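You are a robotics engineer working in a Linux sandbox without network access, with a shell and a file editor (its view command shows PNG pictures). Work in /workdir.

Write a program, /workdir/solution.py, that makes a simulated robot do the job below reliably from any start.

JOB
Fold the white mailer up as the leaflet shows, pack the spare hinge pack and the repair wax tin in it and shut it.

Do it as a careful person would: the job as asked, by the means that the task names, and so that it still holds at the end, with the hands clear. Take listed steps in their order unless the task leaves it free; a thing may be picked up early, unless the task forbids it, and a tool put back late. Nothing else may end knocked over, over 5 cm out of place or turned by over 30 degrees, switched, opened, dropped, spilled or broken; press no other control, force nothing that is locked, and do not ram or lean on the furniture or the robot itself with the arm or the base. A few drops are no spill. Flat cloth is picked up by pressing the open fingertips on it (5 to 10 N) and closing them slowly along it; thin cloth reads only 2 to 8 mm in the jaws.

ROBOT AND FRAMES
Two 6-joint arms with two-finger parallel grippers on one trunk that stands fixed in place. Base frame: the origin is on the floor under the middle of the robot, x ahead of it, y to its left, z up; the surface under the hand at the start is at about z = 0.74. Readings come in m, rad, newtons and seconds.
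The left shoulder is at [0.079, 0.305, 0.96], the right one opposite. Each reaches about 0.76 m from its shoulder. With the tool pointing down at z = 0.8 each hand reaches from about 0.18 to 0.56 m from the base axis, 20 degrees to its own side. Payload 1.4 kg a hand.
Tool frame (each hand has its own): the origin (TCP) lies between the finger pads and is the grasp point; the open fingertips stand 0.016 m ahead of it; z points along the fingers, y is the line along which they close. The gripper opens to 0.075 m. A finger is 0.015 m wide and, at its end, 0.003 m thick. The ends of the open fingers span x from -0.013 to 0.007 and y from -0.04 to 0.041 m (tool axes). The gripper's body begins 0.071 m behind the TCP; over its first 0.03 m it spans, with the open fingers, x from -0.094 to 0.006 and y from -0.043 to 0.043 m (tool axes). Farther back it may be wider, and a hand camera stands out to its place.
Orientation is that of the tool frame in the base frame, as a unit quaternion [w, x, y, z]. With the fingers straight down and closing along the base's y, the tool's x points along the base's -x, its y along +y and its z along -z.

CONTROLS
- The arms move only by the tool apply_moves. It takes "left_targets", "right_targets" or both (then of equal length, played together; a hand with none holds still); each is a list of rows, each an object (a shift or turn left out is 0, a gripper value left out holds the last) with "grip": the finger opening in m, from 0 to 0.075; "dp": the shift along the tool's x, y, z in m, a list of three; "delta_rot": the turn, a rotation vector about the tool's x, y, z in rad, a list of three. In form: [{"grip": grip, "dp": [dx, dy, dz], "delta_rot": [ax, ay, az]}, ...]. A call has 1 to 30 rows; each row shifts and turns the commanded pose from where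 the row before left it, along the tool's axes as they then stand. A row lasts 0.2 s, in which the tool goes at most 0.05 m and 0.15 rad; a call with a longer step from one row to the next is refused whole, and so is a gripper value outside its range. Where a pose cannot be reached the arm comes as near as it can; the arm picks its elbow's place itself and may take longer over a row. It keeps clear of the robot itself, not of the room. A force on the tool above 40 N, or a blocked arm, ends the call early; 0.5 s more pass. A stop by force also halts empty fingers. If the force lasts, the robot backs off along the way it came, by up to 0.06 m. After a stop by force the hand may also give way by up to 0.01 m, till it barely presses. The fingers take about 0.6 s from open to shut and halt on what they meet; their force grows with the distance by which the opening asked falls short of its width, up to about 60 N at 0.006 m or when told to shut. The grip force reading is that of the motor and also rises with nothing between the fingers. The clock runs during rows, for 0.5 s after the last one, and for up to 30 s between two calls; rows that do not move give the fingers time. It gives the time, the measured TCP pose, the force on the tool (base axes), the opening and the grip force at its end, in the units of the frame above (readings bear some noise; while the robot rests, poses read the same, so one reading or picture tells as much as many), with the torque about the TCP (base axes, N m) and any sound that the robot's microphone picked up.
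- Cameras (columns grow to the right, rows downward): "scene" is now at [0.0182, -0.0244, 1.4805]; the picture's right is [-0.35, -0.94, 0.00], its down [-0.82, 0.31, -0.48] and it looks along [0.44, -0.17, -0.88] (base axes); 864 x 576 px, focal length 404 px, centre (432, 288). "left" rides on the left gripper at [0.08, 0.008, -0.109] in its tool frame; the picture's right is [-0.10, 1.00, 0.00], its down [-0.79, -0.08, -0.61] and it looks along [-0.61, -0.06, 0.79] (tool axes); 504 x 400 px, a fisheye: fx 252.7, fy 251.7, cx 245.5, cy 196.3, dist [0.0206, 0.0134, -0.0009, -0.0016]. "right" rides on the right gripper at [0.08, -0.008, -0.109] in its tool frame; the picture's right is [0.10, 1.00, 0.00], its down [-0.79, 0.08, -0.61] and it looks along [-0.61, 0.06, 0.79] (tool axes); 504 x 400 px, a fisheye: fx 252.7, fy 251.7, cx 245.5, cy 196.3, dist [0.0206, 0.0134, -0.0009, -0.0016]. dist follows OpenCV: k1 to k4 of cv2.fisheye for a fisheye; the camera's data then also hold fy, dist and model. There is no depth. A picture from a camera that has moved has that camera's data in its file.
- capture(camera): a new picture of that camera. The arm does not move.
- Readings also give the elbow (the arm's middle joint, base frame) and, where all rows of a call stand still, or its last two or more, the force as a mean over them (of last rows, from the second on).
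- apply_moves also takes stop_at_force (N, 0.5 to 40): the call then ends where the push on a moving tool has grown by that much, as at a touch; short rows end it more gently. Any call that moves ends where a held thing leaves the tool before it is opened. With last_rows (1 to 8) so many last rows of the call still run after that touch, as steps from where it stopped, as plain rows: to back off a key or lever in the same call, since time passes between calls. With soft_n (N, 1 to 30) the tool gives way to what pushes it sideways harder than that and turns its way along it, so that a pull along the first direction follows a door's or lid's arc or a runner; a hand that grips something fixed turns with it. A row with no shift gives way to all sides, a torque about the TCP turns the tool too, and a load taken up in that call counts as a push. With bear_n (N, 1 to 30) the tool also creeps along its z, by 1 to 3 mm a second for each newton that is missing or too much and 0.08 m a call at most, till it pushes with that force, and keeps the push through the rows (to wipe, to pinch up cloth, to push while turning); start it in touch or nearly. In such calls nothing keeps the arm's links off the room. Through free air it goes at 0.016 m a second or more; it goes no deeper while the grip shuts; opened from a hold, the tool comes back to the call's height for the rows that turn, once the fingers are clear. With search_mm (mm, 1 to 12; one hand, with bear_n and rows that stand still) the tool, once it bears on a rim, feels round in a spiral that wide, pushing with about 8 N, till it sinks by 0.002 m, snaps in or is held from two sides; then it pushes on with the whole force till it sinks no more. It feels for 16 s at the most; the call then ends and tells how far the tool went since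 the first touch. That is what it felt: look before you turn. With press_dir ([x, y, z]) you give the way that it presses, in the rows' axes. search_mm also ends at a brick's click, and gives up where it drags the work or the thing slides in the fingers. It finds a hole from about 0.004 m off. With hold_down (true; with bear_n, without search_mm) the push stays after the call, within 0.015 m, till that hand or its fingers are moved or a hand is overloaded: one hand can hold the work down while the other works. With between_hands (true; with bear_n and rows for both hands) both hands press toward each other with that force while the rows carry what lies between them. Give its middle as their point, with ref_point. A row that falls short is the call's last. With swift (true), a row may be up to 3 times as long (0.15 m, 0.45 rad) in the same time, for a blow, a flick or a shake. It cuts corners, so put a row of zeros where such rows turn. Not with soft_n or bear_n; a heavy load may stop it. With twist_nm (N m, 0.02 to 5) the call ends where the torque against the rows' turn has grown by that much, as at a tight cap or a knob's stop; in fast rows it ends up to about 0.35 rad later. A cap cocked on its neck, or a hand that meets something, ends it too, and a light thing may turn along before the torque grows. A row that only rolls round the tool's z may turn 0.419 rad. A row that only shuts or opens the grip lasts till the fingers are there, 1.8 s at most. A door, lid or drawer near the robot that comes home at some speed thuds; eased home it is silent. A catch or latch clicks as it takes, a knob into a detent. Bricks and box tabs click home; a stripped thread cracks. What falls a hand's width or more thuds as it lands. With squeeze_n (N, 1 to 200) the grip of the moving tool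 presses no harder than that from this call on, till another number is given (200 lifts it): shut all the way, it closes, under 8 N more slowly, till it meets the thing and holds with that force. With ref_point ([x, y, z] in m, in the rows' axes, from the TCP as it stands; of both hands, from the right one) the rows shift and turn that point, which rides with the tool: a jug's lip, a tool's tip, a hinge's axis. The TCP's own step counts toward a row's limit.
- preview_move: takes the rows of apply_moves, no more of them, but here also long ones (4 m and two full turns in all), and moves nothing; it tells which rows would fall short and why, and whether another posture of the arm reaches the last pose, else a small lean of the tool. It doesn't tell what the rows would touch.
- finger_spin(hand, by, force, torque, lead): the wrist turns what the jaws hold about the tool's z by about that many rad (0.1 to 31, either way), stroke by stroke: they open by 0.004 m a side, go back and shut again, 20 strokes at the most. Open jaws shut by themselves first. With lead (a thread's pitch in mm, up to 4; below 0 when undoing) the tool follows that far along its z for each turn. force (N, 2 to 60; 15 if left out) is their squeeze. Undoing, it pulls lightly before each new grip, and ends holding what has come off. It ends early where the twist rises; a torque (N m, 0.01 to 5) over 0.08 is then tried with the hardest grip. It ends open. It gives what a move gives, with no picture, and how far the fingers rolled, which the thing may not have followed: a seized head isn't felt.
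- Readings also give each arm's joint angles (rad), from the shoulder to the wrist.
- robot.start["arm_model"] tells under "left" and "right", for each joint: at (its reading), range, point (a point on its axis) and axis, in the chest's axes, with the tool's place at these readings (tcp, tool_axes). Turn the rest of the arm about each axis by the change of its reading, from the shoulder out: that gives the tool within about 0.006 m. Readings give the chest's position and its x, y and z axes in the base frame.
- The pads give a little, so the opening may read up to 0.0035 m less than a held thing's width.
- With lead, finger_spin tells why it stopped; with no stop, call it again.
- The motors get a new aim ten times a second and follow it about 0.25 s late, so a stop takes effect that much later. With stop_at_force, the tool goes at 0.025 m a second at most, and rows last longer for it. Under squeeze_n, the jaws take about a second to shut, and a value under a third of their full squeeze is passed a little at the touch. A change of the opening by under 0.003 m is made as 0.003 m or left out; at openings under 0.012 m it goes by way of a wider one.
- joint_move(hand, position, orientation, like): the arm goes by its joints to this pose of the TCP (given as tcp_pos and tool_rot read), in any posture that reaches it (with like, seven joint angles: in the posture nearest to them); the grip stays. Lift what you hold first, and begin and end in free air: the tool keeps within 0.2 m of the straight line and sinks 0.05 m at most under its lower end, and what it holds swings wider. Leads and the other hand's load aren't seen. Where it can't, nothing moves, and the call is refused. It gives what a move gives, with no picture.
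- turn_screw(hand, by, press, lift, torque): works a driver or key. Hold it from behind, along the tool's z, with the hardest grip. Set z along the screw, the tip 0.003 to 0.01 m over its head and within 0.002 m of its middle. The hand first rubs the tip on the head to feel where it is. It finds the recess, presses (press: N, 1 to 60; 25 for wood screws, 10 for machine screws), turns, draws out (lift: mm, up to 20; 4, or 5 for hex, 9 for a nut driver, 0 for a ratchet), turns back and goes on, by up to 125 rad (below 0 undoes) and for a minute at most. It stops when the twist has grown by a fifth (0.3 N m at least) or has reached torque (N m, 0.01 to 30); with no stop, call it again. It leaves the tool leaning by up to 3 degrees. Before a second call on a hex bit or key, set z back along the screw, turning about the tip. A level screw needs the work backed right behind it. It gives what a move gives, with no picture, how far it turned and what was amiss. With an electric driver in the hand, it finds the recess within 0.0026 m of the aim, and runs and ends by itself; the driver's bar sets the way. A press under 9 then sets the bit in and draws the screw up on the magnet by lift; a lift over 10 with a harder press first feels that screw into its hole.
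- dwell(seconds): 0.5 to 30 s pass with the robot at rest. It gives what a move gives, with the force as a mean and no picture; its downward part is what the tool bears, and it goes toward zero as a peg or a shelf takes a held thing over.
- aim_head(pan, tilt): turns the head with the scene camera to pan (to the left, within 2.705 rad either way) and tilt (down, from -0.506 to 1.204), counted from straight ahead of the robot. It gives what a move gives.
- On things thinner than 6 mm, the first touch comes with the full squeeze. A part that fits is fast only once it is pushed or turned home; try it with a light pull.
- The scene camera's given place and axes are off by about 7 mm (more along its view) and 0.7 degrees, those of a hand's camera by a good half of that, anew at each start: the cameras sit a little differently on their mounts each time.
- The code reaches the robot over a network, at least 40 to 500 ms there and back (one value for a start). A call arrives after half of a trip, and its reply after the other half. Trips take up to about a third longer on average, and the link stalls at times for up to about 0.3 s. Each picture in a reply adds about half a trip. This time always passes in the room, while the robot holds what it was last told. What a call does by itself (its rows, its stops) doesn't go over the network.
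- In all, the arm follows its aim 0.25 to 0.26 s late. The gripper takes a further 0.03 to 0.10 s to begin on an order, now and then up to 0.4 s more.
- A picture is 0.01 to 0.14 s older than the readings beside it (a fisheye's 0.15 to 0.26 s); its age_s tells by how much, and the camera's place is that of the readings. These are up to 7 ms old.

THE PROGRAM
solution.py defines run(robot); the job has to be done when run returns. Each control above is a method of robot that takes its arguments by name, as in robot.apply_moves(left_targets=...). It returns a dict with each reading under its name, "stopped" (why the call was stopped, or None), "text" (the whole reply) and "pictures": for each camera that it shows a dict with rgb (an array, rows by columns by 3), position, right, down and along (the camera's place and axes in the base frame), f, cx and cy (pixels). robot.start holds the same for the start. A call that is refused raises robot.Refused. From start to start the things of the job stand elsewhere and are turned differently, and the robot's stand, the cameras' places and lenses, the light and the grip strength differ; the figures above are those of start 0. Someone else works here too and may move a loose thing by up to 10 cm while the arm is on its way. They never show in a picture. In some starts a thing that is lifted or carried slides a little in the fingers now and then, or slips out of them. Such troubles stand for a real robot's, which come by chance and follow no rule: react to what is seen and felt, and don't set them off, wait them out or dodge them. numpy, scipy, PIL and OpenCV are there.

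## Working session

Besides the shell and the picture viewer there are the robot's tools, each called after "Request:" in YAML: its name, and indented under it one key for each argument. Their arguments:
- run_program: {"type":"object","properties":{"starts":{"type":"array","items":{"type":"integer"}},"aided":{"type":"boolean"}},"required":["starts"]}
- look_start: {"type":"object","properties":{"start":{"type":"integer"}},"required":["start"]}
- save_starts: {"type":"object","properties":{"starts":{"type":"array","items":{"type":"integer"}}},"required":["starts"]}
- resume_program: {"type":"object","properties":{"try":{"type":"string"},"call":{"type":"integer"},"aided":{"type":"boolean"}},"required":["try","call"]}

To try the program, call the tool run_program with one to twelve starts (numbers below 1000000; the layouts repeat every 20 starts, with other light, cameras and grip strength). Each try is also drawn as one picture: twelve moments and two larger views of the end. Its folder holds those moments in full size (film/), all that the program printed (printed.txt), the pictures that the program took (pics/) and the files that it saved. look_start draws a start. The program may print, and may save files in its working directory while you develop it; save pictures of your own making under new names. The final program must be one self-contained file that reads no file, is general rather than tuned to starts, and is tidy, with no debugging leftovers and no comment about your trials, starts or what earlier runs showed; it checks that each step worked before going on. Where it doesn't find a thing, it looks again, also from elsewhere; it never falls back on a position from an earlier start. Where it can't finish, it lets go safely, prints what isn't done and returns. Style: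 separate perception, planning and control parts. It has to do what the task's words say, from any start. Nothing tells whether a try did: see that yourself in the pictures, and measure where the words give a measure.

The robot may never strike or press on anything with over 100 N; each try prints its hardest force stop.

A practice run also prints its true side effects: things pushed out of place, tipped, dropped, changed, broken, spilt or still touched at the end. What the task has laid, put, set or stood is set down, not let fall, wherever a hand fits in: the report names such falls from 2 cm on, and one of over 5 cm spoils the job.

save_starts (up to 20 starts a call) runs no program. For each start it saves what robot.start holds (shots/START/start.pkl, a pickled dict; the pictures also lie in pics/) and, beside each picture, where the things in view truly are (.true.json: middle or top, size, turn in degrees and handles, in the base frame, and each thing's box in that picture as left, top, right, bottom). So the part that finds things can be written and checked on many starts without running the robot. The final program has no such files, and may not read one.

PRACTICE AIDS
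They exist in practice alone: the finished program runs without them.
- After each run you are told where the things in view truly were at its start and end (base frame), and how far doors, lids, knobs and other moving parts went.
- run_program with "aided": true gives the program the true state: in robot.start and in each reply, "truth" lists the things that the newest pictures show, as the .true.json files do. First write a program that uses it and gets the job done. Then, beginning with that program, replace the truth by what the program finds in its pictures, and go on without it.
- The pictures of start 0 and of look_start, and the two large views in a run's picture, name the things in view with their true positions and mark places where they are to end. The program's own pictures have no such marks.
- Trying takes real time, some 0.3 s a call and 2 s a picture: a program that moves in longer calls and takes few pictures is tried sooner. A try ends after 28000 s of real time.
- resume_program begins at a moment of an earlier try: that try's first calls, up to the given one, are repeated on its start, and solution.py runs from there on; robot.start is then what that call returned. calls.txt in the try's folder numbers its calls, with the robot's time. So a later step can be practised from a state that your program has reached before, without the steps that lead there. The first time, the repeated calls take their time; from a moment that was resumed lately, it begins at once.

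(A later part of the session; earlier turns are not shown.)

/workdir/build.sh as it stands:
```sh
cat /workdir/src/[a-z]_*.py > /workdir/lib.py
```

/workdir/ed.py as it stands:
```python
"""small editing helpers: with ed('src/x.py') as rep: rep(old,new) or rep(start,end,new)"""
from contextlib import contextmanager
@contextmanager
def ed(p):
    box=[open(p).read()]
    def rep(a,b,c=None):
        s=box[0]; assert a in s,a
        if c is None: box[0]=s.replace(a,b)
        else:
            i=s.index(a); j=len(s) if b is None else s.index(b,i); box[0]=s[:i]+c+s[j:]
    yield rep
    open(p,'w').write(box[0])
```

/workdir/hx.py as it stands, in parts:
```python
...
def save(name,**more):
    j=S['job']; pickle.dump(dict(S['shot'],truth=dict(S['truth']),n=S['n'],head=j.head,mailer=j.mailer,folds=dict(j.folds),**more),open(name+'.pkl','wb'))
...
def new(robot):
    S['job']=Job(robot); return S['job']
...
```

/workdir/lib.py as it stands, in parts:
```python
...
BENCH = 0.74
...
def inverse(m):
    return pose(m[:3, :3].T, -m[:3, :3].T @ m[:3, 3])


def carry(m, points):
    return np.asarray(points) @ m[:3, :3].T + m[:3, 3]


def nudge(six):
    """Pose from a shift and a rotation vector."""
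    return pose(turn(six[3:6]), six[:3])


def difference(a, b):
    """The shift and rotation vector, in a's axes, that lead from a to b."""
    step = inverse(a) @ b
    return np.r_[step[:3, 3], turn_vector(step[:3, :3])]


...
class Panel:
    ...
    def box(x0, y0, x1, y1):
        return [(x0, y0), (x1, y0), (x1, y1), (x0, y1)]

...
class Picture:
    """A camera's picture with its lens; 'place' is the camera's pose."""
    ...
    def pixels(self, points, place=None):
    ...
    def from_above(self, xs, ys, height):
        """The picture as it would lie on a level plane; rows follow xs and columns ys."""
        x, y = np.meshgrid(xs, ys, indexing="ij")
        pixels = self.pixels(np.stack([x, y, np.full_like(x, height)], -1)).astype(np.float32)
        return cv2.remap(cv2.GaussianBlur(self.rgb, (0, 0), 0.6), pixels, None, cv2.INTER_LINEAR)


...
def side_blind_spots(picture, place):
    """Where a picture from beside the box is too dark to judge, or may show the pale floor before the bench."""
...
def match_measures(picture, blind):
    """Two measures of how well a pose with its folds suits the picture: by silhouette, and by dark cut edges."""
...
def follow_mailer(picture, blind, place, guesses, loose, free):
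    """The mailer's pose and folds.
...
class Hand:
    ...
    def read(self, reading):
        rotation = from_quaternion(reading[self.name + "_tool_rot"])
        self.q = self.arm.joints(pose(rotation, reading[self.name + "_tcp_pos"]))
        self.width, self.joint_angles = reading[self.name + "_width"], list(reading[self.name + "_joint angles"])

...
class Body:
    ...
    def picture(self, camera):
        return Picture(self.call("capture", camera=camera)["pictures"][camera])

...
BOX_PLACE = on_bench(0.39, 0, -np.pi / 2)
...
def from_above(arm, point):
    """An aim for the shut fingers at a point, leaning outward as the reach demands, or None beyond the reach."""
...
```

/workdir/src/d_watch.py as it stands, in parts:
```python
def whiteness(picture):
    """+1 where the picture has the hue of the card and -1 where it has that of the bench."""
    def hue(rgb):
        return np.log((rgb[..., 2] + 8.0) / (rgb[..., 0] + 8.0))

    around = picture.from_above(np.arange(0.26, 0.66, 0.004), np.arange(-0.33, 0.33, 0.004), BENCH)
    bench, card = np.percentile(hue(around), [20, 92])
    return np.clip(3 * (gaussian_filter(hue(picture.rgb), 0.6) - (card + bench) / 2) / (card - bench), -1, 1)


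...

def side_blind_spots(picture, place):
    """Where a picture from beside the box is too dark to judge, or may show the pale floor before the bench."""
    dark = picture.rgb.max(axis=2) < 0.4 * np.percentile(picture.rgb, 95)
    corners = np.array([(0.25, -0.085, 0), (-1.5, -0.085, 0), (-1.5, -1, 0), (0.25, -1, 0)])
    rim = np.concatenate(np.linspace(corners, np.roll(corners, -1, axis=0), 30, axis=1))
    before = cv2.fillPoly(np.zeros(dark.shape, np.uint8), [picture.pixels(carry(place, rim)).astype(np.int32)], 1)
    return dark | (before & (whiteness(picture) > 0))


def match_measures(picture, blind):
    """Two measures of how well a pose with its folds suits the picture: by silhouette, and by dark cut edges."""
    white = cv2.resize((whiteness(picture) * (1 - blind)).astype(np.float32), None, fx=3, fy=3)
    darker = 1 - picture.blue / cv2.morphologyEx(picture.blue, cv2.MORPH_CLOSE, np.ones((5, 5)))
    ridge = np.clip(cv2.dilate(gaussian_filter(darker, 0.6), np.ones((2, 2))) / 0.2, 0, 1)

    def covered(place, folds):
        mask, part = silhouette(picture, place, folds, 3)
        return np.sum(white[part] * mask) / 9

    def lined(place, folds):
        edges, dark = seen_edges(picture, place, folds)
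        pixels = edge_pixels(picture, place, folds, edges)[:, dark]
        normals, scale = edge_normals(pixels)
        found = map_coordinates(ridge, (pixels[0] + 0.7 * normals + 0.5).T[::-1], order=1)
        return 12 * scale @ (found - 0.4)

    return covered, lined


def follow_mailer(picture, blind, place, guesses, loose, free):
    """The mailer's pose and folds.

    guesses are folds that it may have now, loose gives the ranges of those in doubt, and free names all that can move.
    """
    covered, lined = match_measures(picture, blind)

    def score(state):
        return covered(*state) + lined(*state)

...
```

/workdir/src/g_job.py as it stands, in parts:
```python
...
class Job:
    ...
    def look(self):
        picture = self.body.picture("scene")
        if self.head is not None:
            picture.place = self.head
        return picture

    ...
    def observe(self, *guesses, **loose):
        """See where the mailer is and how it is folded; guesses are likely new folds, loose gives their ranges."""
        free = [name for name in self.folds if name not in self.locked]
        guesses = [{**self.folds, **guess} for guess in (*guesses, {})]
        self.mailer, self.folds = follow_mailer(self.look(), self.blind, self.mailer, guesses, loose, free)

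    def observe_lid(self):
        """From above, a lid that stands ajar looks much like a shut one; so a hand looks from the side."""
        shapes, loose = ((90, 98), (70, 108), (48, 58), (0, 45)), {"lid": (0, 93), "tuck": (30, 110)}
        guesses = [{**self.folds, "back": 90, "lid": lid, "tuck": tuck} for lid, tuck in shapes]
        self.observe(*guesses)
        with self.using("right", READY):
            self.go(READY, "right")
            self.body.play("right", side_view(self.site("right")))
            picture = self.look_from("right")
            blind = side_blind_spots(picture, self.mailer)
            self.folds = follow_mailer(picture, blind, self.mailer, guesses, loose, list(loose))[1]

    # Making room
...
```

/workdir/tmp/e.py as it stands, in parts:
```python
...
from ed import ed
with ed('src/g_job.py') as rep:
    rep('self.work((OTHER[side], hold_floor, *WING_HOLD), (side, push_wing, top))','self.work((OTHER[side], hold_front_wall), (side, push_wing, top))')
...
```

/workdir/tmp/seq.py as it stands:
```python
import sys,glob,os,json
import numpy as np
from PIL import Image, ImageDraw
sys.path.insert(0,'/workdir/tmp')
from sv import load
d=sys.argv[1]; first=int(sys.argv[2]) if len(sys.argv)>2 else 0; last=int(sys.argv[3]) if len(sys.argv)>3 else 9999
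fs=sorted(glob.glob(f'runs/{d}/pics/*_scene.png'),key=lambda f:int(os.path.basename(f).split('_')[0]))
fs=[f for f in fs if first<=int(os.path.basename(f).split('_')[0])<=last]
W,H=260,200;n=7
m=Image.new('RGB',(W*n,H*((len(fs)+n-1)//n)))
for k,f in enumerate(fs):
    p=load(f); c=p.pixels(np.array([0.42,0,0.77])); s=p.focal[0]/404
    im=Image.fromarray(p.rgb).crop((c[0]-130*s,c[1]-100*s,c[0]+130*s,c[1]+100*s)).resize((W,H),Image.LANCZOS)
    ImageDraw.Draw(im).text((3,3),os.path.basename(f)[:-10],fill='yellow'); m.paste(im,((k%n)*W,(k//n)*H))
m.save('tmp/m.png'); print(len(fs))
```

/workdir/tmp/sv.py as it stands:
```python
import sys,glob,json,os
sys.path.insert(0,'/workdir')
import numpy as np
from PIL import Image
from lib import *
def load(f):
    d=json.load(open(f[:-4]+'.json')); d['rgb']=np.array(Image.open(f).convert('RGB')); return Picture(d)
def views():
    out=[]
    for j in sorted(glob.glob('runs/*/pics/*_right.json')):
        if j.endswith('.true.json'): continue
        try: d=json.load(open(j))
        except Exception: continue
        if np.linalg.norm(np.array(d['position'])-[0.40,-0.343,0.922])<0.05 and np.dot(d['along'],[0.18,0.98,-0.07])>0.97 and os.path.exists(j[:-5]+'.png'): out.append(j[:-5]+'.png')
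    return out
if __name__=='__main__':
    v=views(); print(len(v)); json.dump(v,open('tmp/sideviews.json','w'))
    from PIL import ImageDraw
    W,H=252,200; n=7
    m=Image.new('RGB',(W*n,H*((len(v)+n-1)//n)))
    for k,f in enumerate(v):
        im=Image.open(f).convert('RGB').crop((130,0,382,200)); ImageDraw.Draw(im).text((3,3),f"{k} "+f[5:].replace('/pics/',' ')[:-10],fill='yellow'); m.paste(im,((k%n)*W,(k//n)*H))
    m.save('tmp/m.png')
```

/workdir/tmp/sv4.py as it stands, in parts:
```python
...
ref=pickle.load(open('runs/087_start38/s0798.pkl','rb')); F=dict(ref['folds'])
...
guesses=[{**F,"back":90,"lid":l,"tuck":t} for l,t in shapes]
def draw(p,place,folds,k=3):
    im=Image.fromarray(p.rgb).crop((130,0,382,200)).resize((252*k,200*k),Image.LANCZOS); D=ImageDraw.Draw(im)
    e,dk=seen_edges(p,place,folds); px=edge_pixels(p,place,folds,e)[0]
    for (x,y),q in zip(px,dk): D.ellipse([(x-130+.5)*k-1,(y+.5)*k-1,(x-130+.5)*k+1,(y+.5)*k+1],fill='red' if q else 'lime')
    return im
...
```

View /workdir/tmp/m.png

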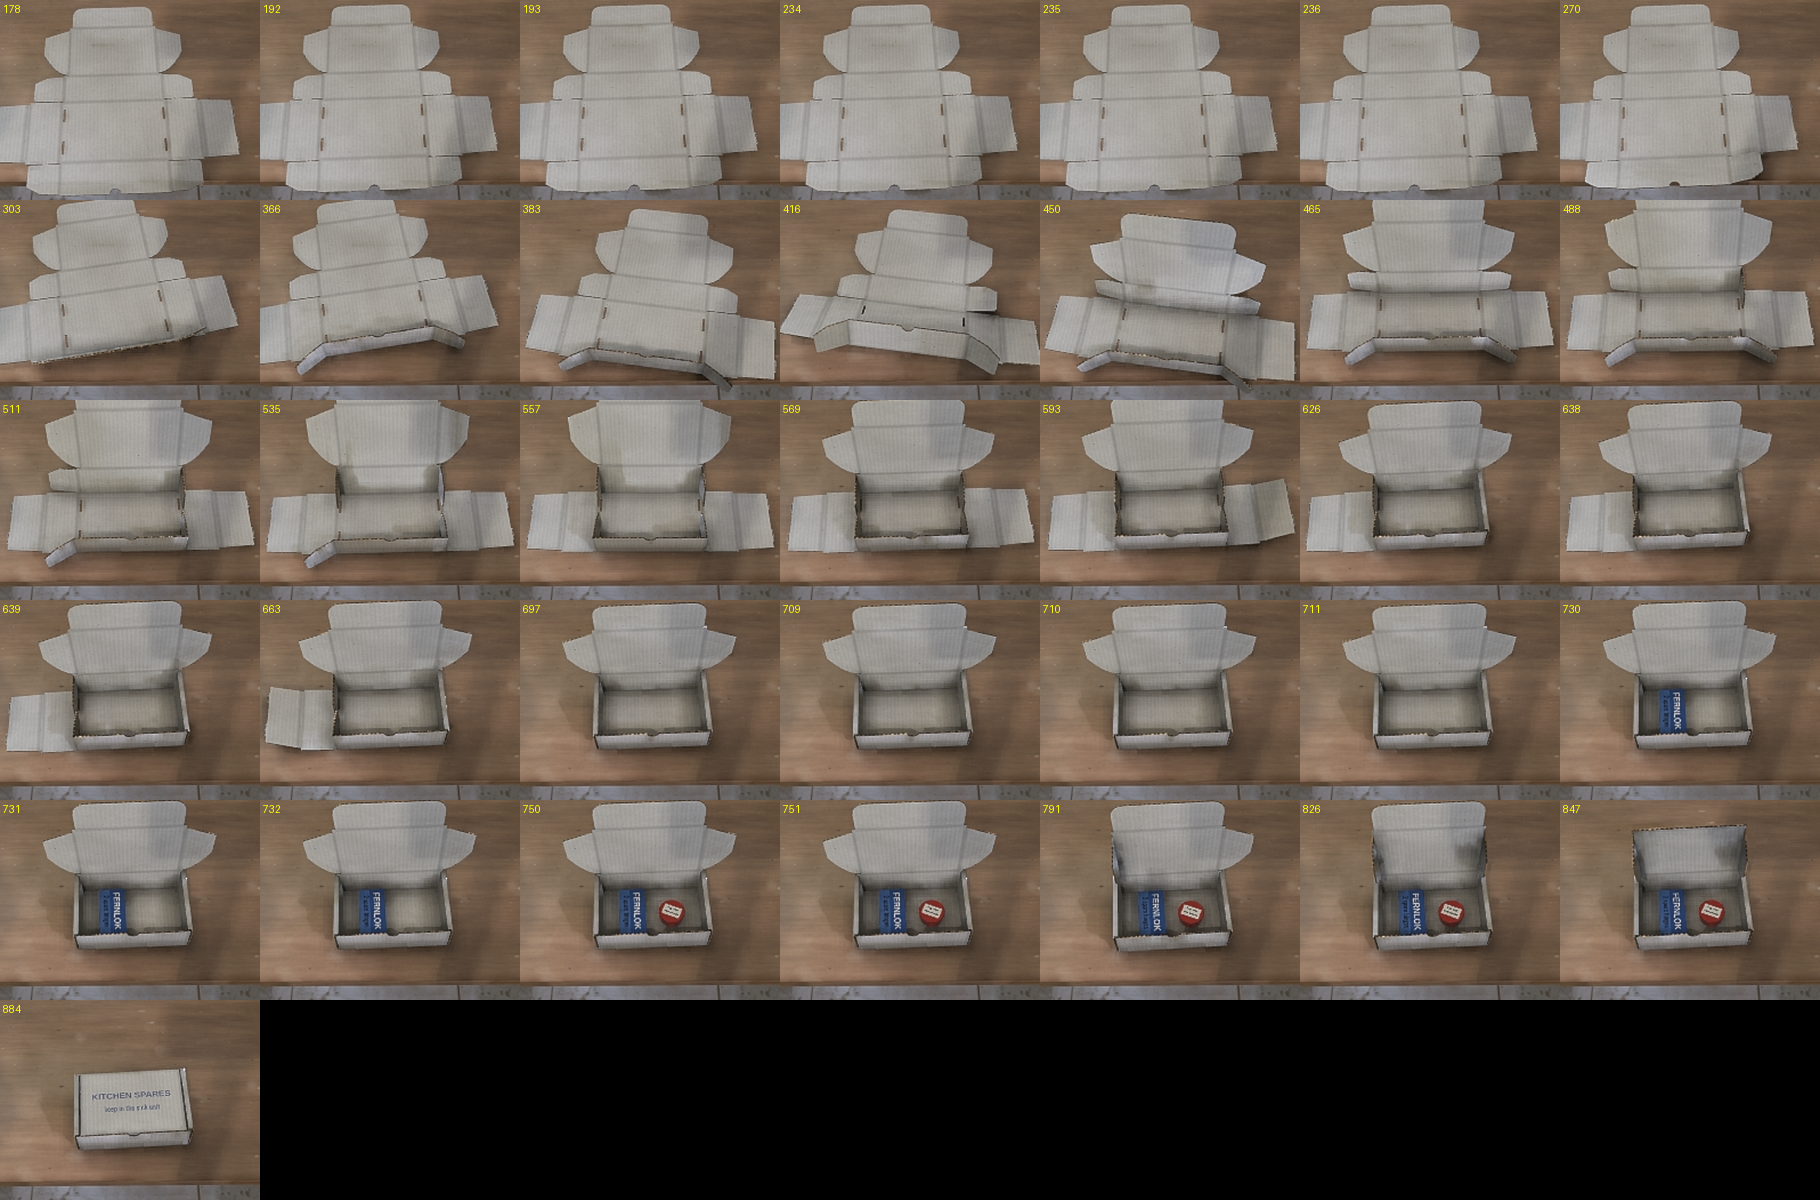

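```bash
cd /workdir; cat > tmp/sv6.py <<'E'
import sys; sys.path.insert(0,'/workdir/tmp')
from sv4 import *
v=json.load(open('tmp/sideviews.json'))
rel=inverse(ref['place'])@ref['cam']; rng=np.random.default_rng(0)
m=Image.new('RGB',(504*4,800)); n=0
for k in (8,27,3,15,18):
    p=load(v[k])
    c=0
    for i in range(6):
        p.place=BOX_PLACE@rel@nudge(rng.normal(size=6)*[.003,.003,.003,.01,.01,.01]*(i>0))
        b=side_blind_spots(p,BOX_PLACE)
        pl,fo=follow_mailer(p,b,BOX_PLACE,guesses,loose,list(loose))
        if fo['lid']<86 and n<8 and c<2:
            cov,lin=match_measures(p,b); print(k,i,round(fo['lid']),round(cov(pl,fo)),round(lin(pl,fo)),(difference(BOX_PLACE,pl)*[1000,1000,1000,57,57,57])[[0,1,5]], round(cov(BOX_PLACE,guesses[0])),round(lin(BOX_PLACE,guesses[0])))
            m.paste(draw(p,pl,fo,2),((n%4)*504,(n//4)*400)); n+=1; c+=1
m.save('tmp/m.png')
E
python tmp/sv6.py
```

```text
8 0 2 1957 -22 [-549.1 -180.6  -69.5] -1340 -30
8 2 2 1967 -22 [-537.7 -166.8  -70.2] -1768 -34
27 3 1 5984 -73 [21.5  3.8  6. ] 4933 -36
27 4 0 5736 -36 [8.7 5.3 0.2] 5429 -17
3 2 2 7681 -28 [ 1.3 -1.3  4.5] 7508 -17
3 3 83 7496 -52 [-14.4   2.9  -0.4] 7247 -27
18 2 82 8265 -65 [-16.1   2.4   0.5] 7848 8
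18 5 -1 8546 -2 [-4.3 -1.9  4.2] 8436 -28
```

View /workdir/tmp/m.png

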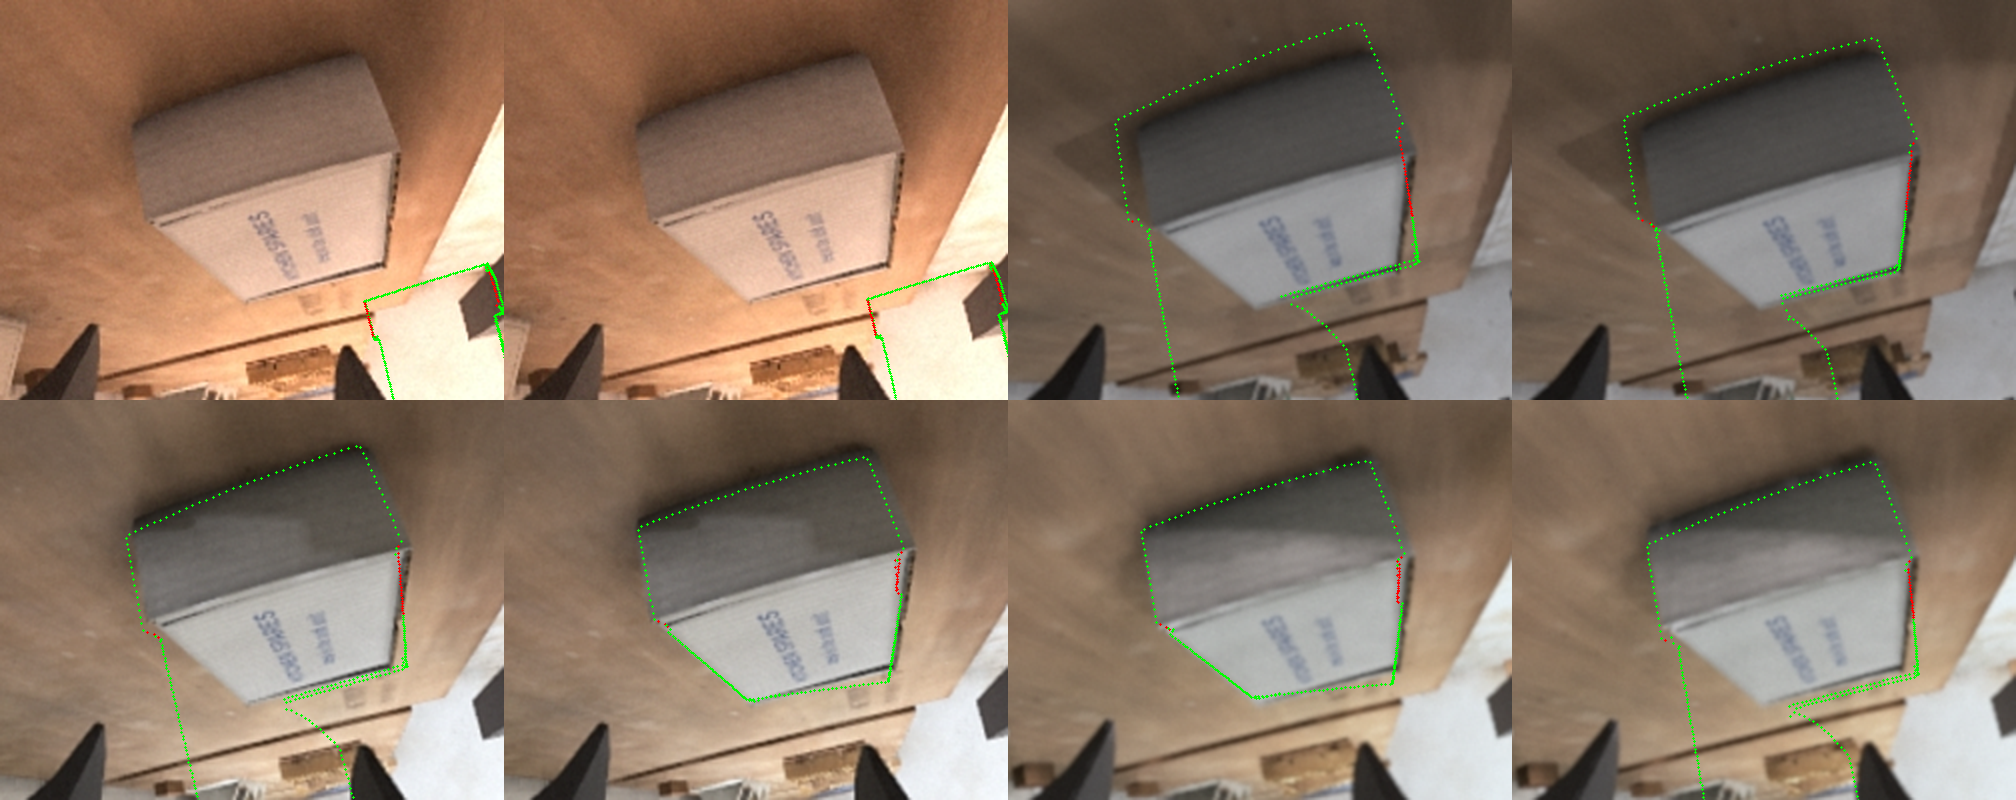

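```bash
cd /workdir; grep -n "whiteness\|follow_mailer\|match_measures\|blind" src/*.py hx.py po.py | grep -v "^src/d_watch"; python - <<'E'
from ed import ed
with ed('src/d_watch.py') as rep:
    rep('''def whiteness(picture):
    """+1 where the picture has the hue of the card and -1 where it has that of the bench."""
    def hue(rgb):
        return np.log((rgb[..., 2] + 8.0) / (rgb[..., 0] + 8.0))

    around = picture.from_above(np.arange(0.26, 0.66, 0.004), np.arange(-0.33, 0.33, 0.004), BENCH)
    bench, card = np.percentile(hue(around), [20, 92])
''','''def whiteness(picture, sample=None):
    """+1 where the picture has the hue of the card and -1 where it has that of the bench; the sample holds both."""
    def hue(rgb):
        return np.log((rgb[..., 2] + 8.0) / (rgb[..., 0] + 8.0))

    if sample is None:
        sample = picture.from_above(np.arange(0.26, 0.66, 0.004), np.arange(-0.33, 0.33, 0.004), BENCH)
    bench, card = np.percentile(hue(sample), [20, 92])
''')
    import re
s=open('src/d_watch.py').read()
a=s.index('def side_blind_spots'); b=s.index('def match_measures')
s=s[:a]+'''def whiteness_from_side(picture, place):
    """Whiteness in a picture from beside the box; it counts only before the bench, as floor and walls are pale."""
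    corners = np.array([(0.15, -0.085, 0), (-0.5, -0.085, 0), (-0.5, 0.2, 0), (0.15, 0.2, 0)])
    rim = np.concatenate(np.linspace(corners, np.roll(corners, -1, axis=0), 30, axis=1))
    bench = np.zeros(picture.blue.shape, np.uint8)
    cv2.fillPoly(bench, [picture.pixels(carry(place, rim)).astype(np.int32)], 1)
    return whiteness(picture, picture.rgb[bench > 0]) * bench


'''+s[b:]
open('src/d_watch.py','w').write(s)
with ed('src/d_watch.py') as rep:
    rep('def match_measures(picture, blind):','def match_measures(picture, white):')
    rep('white = cv2.resize((whiteness(picture) * (1 - blind)).astype(np.float32), None, fx=3, fy=3)','white = cv2.resize(white.astype(np.float32), None, fx=3, fy=3)')
    rep('def follow_mailer(picture, blind, place, guesses, loose, free):\n    """The mailer\'s pose and folds.','def follow_mailer(picture, white, place, guesses, loose, free):\n    """The mailer\'s pose and folds, from a picture and its whiteness.')
    rep('match_measures(picture, blind)','match_measures(picture, white)')
with ed('src/g_job.py') as rep:
    rep('''            blind = side_blind_spots(picture, self.mailer)
            self.folds = follow_mailer(picture, blind, self.mailer, guesses, loose, list(loose))[1]
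''','''            white = whiteness_from_side(picture, self.mailer)
            self.folds = follow_mailer(picture, white, self.mailer, guesses, loose, list(loose))[1]
''')
    rep('''        self.mailer, self.folds = follow_mailer(self.look(), self.blind, self.mailer, guesses, loose, free)
''','''        picture = self.look()
        white = whiteness(picture) * (1 - self.blind)
        self.mailer, self.folds = follow_mailer(picture, white, self.mailer, guesses, loose, free)
''')
E
sh build.sh; sed -i 's/side_blind_spots(p,BOX_PLACE)/whiteness_from_side(p,BOX_PLACE)/' tmp/sv5.py tmp/sv6.py
cat > tmp/sv2.py <<'E'
import sys; sys.path.insert(0,'/workdir/tmp')
from sv4 import *
v=json.load(open('tmp/sideviews.json')); rel=inverse(ref['place'])@ref['cam']
W,H=252,200; n=7
m=Image.new('RGB',(W*n,H*((len(v)+n-1)//n)))
for k,f in enumerate(v):
    p=load(f); p.place=BOX_PLACE@rel; w=whiteness_from_side(p,BOX_PLACE)
    a=((w+1)*127).astype(np.uint8); a=np.dstack([a,a,a]); a[w==0]=(0,0,160)
    im=Image.fromarray(a).crop((130,0,382,200)); ImageDraw.Draw(im).text((3,3),f"{k} "+f[5:].replace('/pics/',' ')[:-10],fill='yellow'); m.paste(im,((k%n)*W,(k//n)*H))
m.save('tmp/m.png')
E
python tmp/sv2.py
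export OMP_NUM_THREADS=1; (python tmp/sv5.py 0 > tmp/a0.txt &  python tmp/sv5.py 1 > tmp/a1.txt; wait); cat tmp/a0.txt tmp/a1.txt | sort -n
```

```text
src/g_job.py:7:        self.head = self.blind = self.mailer = None
src/g_job.py:132:        self.mailer, self.folds = follow_mailer(self.look(), self.blind, self.mailer, guesses, loose, free)
src/g_job.py:143:            blind = side_blind_spots(picture, self.mailer)
src/g_job.py:144:            self.folds = follow_mailer(picture, blind, self.mailer, guesses, loose, list(loose))[1]
src/g_job.py:208:        self.blind = blind_spots(self.look(), self.mailer)
hx.py:34:    save('o%04d'%S['n'],before=before,place=place,changed=changed,guesses=guesses,locked=list(self.locked),blind=np.packbits(self.blind))
hx.py:76:            if S['job'].mailer is not None and not m.aims[0].effort: tr('     ',S['n'],f'm{i}',state(S['job'],name),snap(S['job']) if S['job'].blind is not None else '')
po.py:11:    B=np.unpackbits(d['blind']).reshape(P.blue.shape)
po.py:16:    m=0; pl,A=follow_mailer(P,B,d['place'],[{**d['before'],**g} for g in (*d['guesses'],{})],ch,[n for n in d['before'] if n not in d['locked']])
po.py:24:        w=np.repeat((whiteness(P)*(1-B)*127+128).astype(np.uint8)[...,None],3,2)
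0 071_start0/pics/1026 -0/49 -1/39 0/48 -0/49 -0/42
1 071_start0/pics/1087 41/62 33/73 37/77 41/62 41/61
2 072_start16/pics/987 93/99 96/93 88/81 85/73 95/81
3 072_start17/pics/769 90/78 95/81 87/68 63/95 90/78
4 072_start19/pics/840 93/99 63/95 91/81 86/72 95/96
5 077_start1/pics/918 90/78 63/94 90/81 90/69 88/78
6 077_start12/pics/790 90/78 87/81 91/78 90/78 89/78
7 077_start5/pics/803 91/78 91/81 90/78 90/78 96/96
8 077_start8/pics/892 94/90 88/84 91/78 90/84 94/93
9 077_start9/pics/832 96/90 90/78 89/87 97/78 95/96
10 083_start14/pics/976 94/81 87/72 97/87 90/78 91/90
11 083_start15/pics/867 92/78 90/73 88/81 90/78 89/93
12 083_start23/pics/823 94/81 90/78 93/78 90/78 86/79
13 083_start28/pics/986 90/78 89/75 97/78 90/75 90/75
14 083_start33/pics/860 94/99 93/75 96/90 91/90 97/96
15 086_start20/pics/820 89/78 90/93 90/78 54/107 90/78
16 086_start22/pics/881 91/81 27/110 93/93 32/96 90/75
17 086_start27/pics/812 91/78 85/73 92/96 88/81 90/78
18 086_start30/pics/787 90/78 96/96 94/78 84/79 91/78
19 086_start44/pics/930 90/78 96/90 96/78 87/79 91/78
20 087_start31/pics/731 90/78 95/96 96/99 90/81 90/78
21 087_start36/pics/920 90/78 90/78 90/78 89/69 90/78
22 087_start37/pics/777 90/75 91/78 87/71 91/78 90/78
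23 087_start38/pics/843 90/78 88/70 89/68 96/78 90/75
24 087_start39/pics/814 90/78 95/96 89/68 89/69 90/78
25 087_start46/pics/830 90/102 92/78 29/110 26/81 90/75
26 088_start100/pics/804 95/90 94/78 90/78 90/90 96/93
27 088_start101/pics/797 88/78 90/78 87/70 94/78 90/78
28 088_start102/pics/883 93/78 90/78 93/96 95/93 90/75
29 088_start103/pics/797 91/78 90/78 93/78 96/96 90/75
30 088_start104/pics/908 90/75 90/75 90/75 90/75 90/75
31 088_start105/pics/887 90/68 89/78 89/75 89/69 90/81
32 088_start106/pics/887 94/78 97/78 91/69 96/78 94/78
33 088_start106/pics/908 93/78 95/78 90/78 98/81 94/78
34 088_start106/pics/929 91/78 86/61 90/78 91/67 96/78
35 088_start106/pics/951 95/78 91/49 92/78 91/78 98/78
36 088_start107/pics/804 90/78 90/78 90/78 89/81 90/78
37 088_start108/pics/951 90/78 90/78 91/78 90/75 90/78
38 088_start109/pics/821 92/87 92/84 90/81 89/78 90/81
```

View /workdir/tmp/m.png

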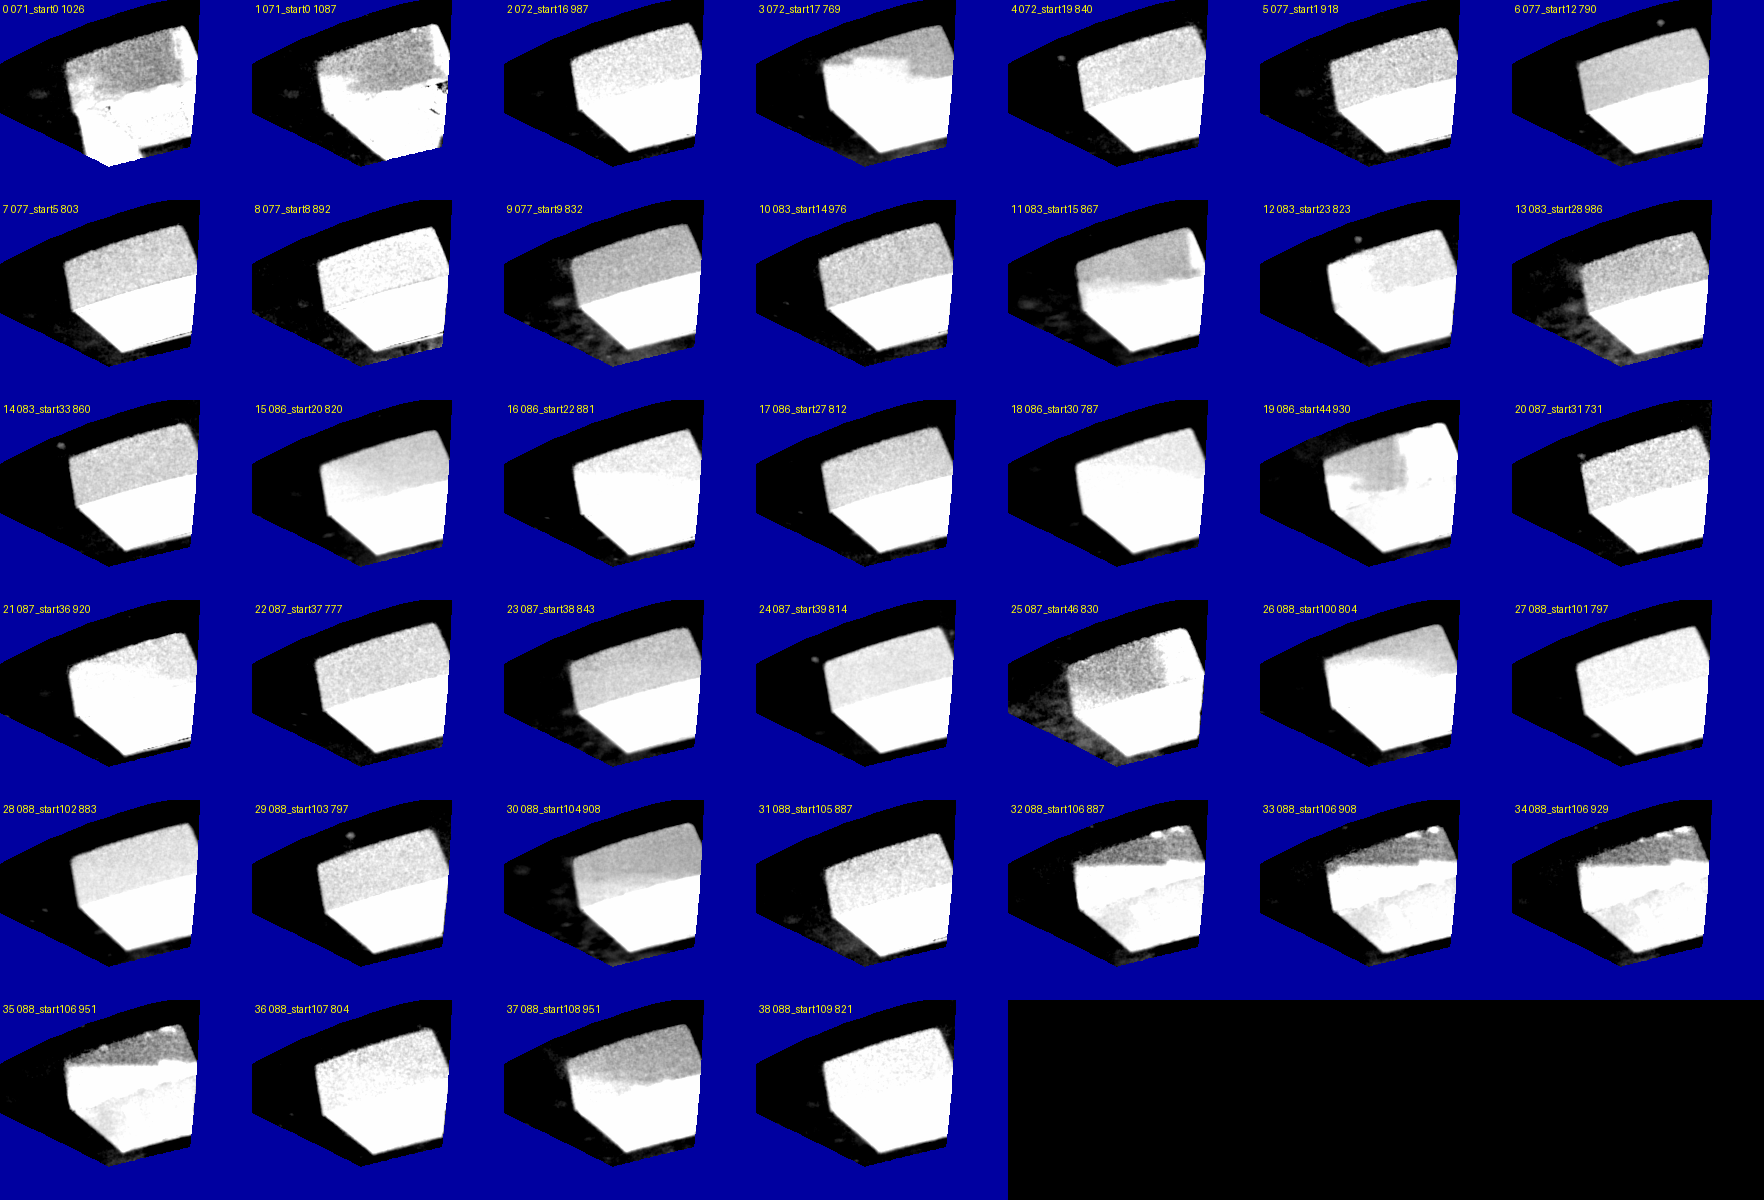

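```bash
cd /workdir; python - <<'E'
from ed import ed
with ed('src/d_watch.py') as rep:
    rep('''    """Whiteness in a picture from beside the box; it counts only before the bench, as floor and walls are pale."""
    corners = np.array([(0.15, -0.085, 0), (-0.5, -0.085, 0), (-0.5, 0.2, 0), (0.15, 0.2, 0)])
''','''    """Whiteness in a picture from beside the box. Floor and walls are pale, so white counts only against the bench."""
    corners = np.array([(0.15, -0.1, 0), (-0.6, -0.1, 0), (-0.6, 0.2, 0), (0.15, 0.2, 0)])
''')
    rep('return whiteness(picture, picture.rgb[bench > 0]) * bench','return np.minimum(whiteness(picture, picture.rgb[bench > 0]), bench)')
with ed('po.py') as rep:
    rep("follow_mailer(P,B,","follow_mailer(P,whiteness(P)*(1-B),")
E
sh build.sh; python tmp/sv2.py
export OMP_NUM_THREADS=1; (python tmp/sv5.py 0 > tmp/a0.txt &  python tmp/sv5.py 1 > tmp/a1.txt; wait); cat tmp/a0.txt tmp/a1.txt | sort -n
```

```text
0 071_start0/pics/1026 -0/49 -1/38 -0/48 -0/49 -0/42
1 071_start0/pics/1087 41/63 39/60 42/62 41/63 40/62
2 072_start16/pics/987 90/78 88/96 89/81 88/72 91/78
3 072_start17/pics/769 90/78 97/75 87/75 87/77 91/78
4 072_start19/pics/840 90/78 85/75 91/81 87/81 88/96
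5 077_start1/pics/918 90/78 87/71 89/81 89/75 91/75
6 077_start12/pics/790 90/78 89/81 90/81 90/78 90/78
7 077_start5/pics/803 91/78 90/78 90/78 91/78 92/78
8 077_start8/pics/892 91/78 91/78 91/78 91/78 91/78
9 077_start9/pics/832 97/78 90/78 91/78 95/78 96/78
10 083_start14/pics/976 90/78 87/72 95/78 90/78 93/78
11 083_start15/pics/867 94/78 90/77 96/78 90/75 94/78
12 083_start23/pics/823 92/78 90/78 93/78 90/78 92/81
13 083_start28/pics/986 90/78 89/75 97/78 90/75 90/81
14 083_start33/pics/860 91/78 91/81 88/78 91/84 92/78
15 086_start20/pics/820 90/78 94/78 90/78 88/81 90/78
16 086_start22/pics/881 91/81 84/79 90/78 87/81 90/81
17 086_start27/pics/812 90/78 84/75 95/78 88/81 90/78
18 086_start30/pics/787 90/78 96/78 92/78 87/84 91/78
19 086_start44/pics/930 91/75 97/78 95/78 88/81 91/75
20 087_start31/pics/731 90/78 94/78 95/78 90/75 90/78
21 087_start36/pics/920 90/81 90/78 90/78 89/81 90/78
22 087_start37/pics/777 90/78 91/81 88/81 94/78 90/75
23 087_start38/pics/843 90/75 90/81 90/84 96/78 90/75
24 087_start39/pics/814 90/78 88/78 89/81 89/81 90/78
25 087_start46/pics/830 89/81 91/78 88/84 86/79 90/75
26 088_start100/pics/804 90/78 97/78 90/78 93/78 93/78
27 088_start101/pics/797 90/78 90/78 86/71 95/78 90/78
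28 088_start102/pics/883 90/78 90/75 91/75 91/75 90/75
29 088_start103/pics/797 91/78 90/78 95/78 88/99 90/75
30 088_start104/pics/908 90/75 90/78 90/75 90/81 90/75
31 088_start105/pics/887 90/81 89/78 89/78 89/69 90/81
32 088_start106/pics/887 92/78 95/78 91/81 97/78 93/78
33 088_start106/pics/908 91/78 94/78 89/81 96/78 94/78
34 088_start106/pics/929 91/78 89/108 90/78 90/78 96/78
35 088_start106/pics/951 95/78 88/99 92/78 91/78 98/78
36 088_start107/pics/804 90/78 90/78 90/78 90/75 90/78
37 088_start108/pics/951 90/78 90/78 92/78 90/78 90/78
38 088_start109/pics/821 90/78 90/78 90/81 89/78 90/81
```

```bash
cd /workdir; cat > tmp/sv7.py <<'E'
import sys; sys.path.insert(0,'/workdir/tmp')
from sv4 import *
out=[]
for f in sorted(glob.glob('runs/0[78][2-7]*/s[0-9]*.pkl')):
    d=pickle.load(open(f,'rb')); p=Picture(d); p.place=d['cam']
    g=[{**d['folds'],"back":90,"lid":l,"tuck":t} for l,t in shapes]
    pl,fo=follow_mailer(p,whiteness_from_side(p,d['place']),d['place'],g,loose,list(loose))
    out.append(f"{fo['lid']:.1f}")
print(*out)
E
python tmp/sv7.py; sed -n 70,130p hx.py; cat full.py; tail -12 runs/087_start38/printed.txt; tail -12 runs/087_start39/printed.txt; ls runs/087_start38/ck7*
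```

```text
89.9 90.0 90.2 89.9 89.8 90.2 90.5 90.0 90.3 90.3 89.4 90.0 90.1 87.9 89.8 90.1 90.3 90.4 90.1 90.0 90.0 90.1 90.0 90.6
    job.body.picture('scene'); save('f%04d'%S['n']); return ' '.join(f'{ABB[k]}{a:.0f}' for k,a in fresh().items() if abs(a-job.folds[k])>2.5)+' '+where()
_play=Body.play
def play(self,name,moves):
    for i,m in enumerate(moves):
        try: _play(self,name,[m])
        finally:
            if S['job'].mailer is not None and not m.aims[0].effort: tr('     ',S['n'],f'm{i}',state(S['job'],name),snap(S['job']) if S['job'].blind is not None else '')
Body.play=play
_labour=Body.labour
def labour(self,name,aim):
    _labour(self,name,aim); tr('       ',S['n'],state(S['job'],name),snap(S['job']))
Body.labour=labour
_back=Job.back_off
def back_off(self,name):
    _back(self,name)
    if S['film']: tr('      back',S['n'],state(self,name),snap(self))
Job.back_off=back_off
def load(robot,run,n):
    job,S['n'],S['truth'],S['stage']=pickle.load(open(f'/workdir/runs/{run}/ck{n}.pkl','rb')); job.body.robot=robot; S['job']=job; return job
def new(robot):
    S['job']=Job(robot); return S['job']
def stages(job,first=None,last=99):
    first=S['stage'] if first is None else first
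    for i,(name,stage) in enumerate(job.stages()):
        if first<=i<=last: S['stage']=i; stage()
    say('END',S['n'],f"t{S['t']:.0f}",' '.join(f'{ABB[k]}{a:.0f}' for k,a in fresh().items()),where())
def guard(f):
    def run(robot):
        try: f(robot)
        except Trouble as e: say('TROUBLE',S['n'],e)
        except Exception: print(traceback.format_exc(chain=False)[-700:])
        print(' '*3000)
    return run
import sys; sys.path.insert(0,'/workdir')
from hx import *
@guard
def run(robot):
    stages(new(robot))
   at [41.  1. 12.] -175.0 0
656 l push_wing 170
   see 390,7,-87(0,-4,-0) m76 lw92(90)
693 r push_wing 170
   see 389,7,-87(-1,-4,0) m70 rw91?
730 r bend_tuck 83
   see 390,7,-87(-0,-3,0) m57 T39?
754 r shut_lid
   see 390,5,-87(-0,-5,0) m68 L62? T108?
   side L91 T78 {'lid': 91, 'tuck': 0}
END 798 t1734  @390,10,741,-87
                                                                                                                                                                                                                                                                                                                                                                                                                                                                                                                                                                                                                                                                                                                                                                                                                                                                                                                                                                                                                                                                                                                                                                                                                                                                                                                                                                                                                                                                                                                                                                                                          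                                                                                                                                                                                                                                                                                                                                                                                                                                                                                                                                                                                                                                                                                                                                                                                                                                                                                                                                                                                                                                                                                                                                                                                                                                                                                                                                                                                                                                                                                                              
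   at [39.  3. 12.] 179.0 0
632 l push_wing 170
   see 390,-8,-90(-0,-1,-0) m76 lw92?
667 r push_wing 170
   see 388,-9,-92(-1,-0,-1) m72 rw91?
703 r bend_tuck 83
   see 388,-10,-91(-1,-1,-0) m57 T39?
725 r shut_lid
   see 389,-11,-91(-0,-2,-0) m60 L55? T108?
   side L90 T75 {'lid': 92, 'tuck': 0}
END 769 t1696  @389,-9,741,-91
                                                                                                                                                                                                                                                                                                                                                                                                                                                                                                                                                                                                                                                                                                                                                                                                                                                                                                                                                                                                                                                                                                                                                                                                                                                                                                                                                                                                                                                                                                                                                                                                                                                                                                                                                                                                                                                                                                                                                                                                                                                                                                                                                      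                                                                                                                                                                                                                                                                                                                                                                                                                                                                                                                                                                                                                                                                                                                                                                                                                                                                                                                                                                  
runs/087_start38/ck730.pkl
runs/087_start38/ck754.pkl
```

```bash
cd /workdir; python tmp/seq.py 088_start101 185 800; cp tmp/m.png tmp/m1.png;  python tmp/seq.py 088_start108 295 960; cat runs/088_start101/printed.txt runs/088_start108/printed.txt; grep -n "slack" src/*.py
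```

```text
32
34
the right hand is held back by 15 mm
The mailer is folded, packed and shut.
the right hand is held back by 14 mm
the right hand's jaws stand at 0.0 mm
The mailer is folded, packed and shut.
src/e_control.py:37:    pace is the longest step of one row; jaws is the range of the opening; slack is the greatest miss.
src/e_control.py:46:    slack: float = np.inf
src/e_control.py:198:            if np.linalg.norm(hand.miss()) > move.slack:
src/f_planning.py:82:        Move([aim.moved(0, push=-push * UP)], pace, slack=slack) for push, pace, slack in steps]
src/f_plans.py:127:        Move([on_wall(angle) for angle in degrees_between(start, 90, 13)[1:]], pace=0.008, slack=0.025),
src/f_plans.py:147:            Move([on_wall(angle) for angle in degrees_between(start, 80, 15)[1:]], pace=0.012, slack=0.03),
src/f_plans.py:167:        Move([first, *map(on_ear, degrees_between(now, 150, 18))], wait=2, slack=0.03),
src/f_plans.py:187:            Move([on_ear(angle) for angle in degrees_between(now, 150, 17)], wait=2, slack=0.03),
src/f_plans.py:246:        Move([on_outer(90, (-15, 26), 3, 0.062), on_outer(90, (0, 28), 2, 0.055)], pace=0.006, slack=0.02)]
src/f_plans.py:259:    for stretch, slack in (((15, 30, 45, 60, 75, 90), 0.016), ((105, 120), 0.013), ((135, 150), 0.022)):
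src/f_plans.py:261:            moves += [Move([on_flap(site, 90, rolled) for rolled in stretch if rolled > bent], pace=0.008, slack=slack)]
src/f_plans.py:283:    return arrive(around(75), UP * 0.025) + [Move([around(15)], slack=0.02), *pinch_side(site)]
src/f_plans.py:313:    return [Move([around.moved(UP * 0.025)], pace=0.012, settle=True), Move([around], slack=0.008),
src/f_plans.py:316:            holding([over((38, 10, 20))], slack=0.02), holding([over((38, 10, 10), 2)], pace=0.005),
src/f_plans.py:350:            Move([on_wing(angle, effort=3) for angle in degrees_between(now, 105, 15)], slack=0.02),
src/f_plans.py:390:            Move([fork(*step) for step in way if step[0] > min(lid, 45) and step[1] > min(tuck, 105)], slack=0.012),
```

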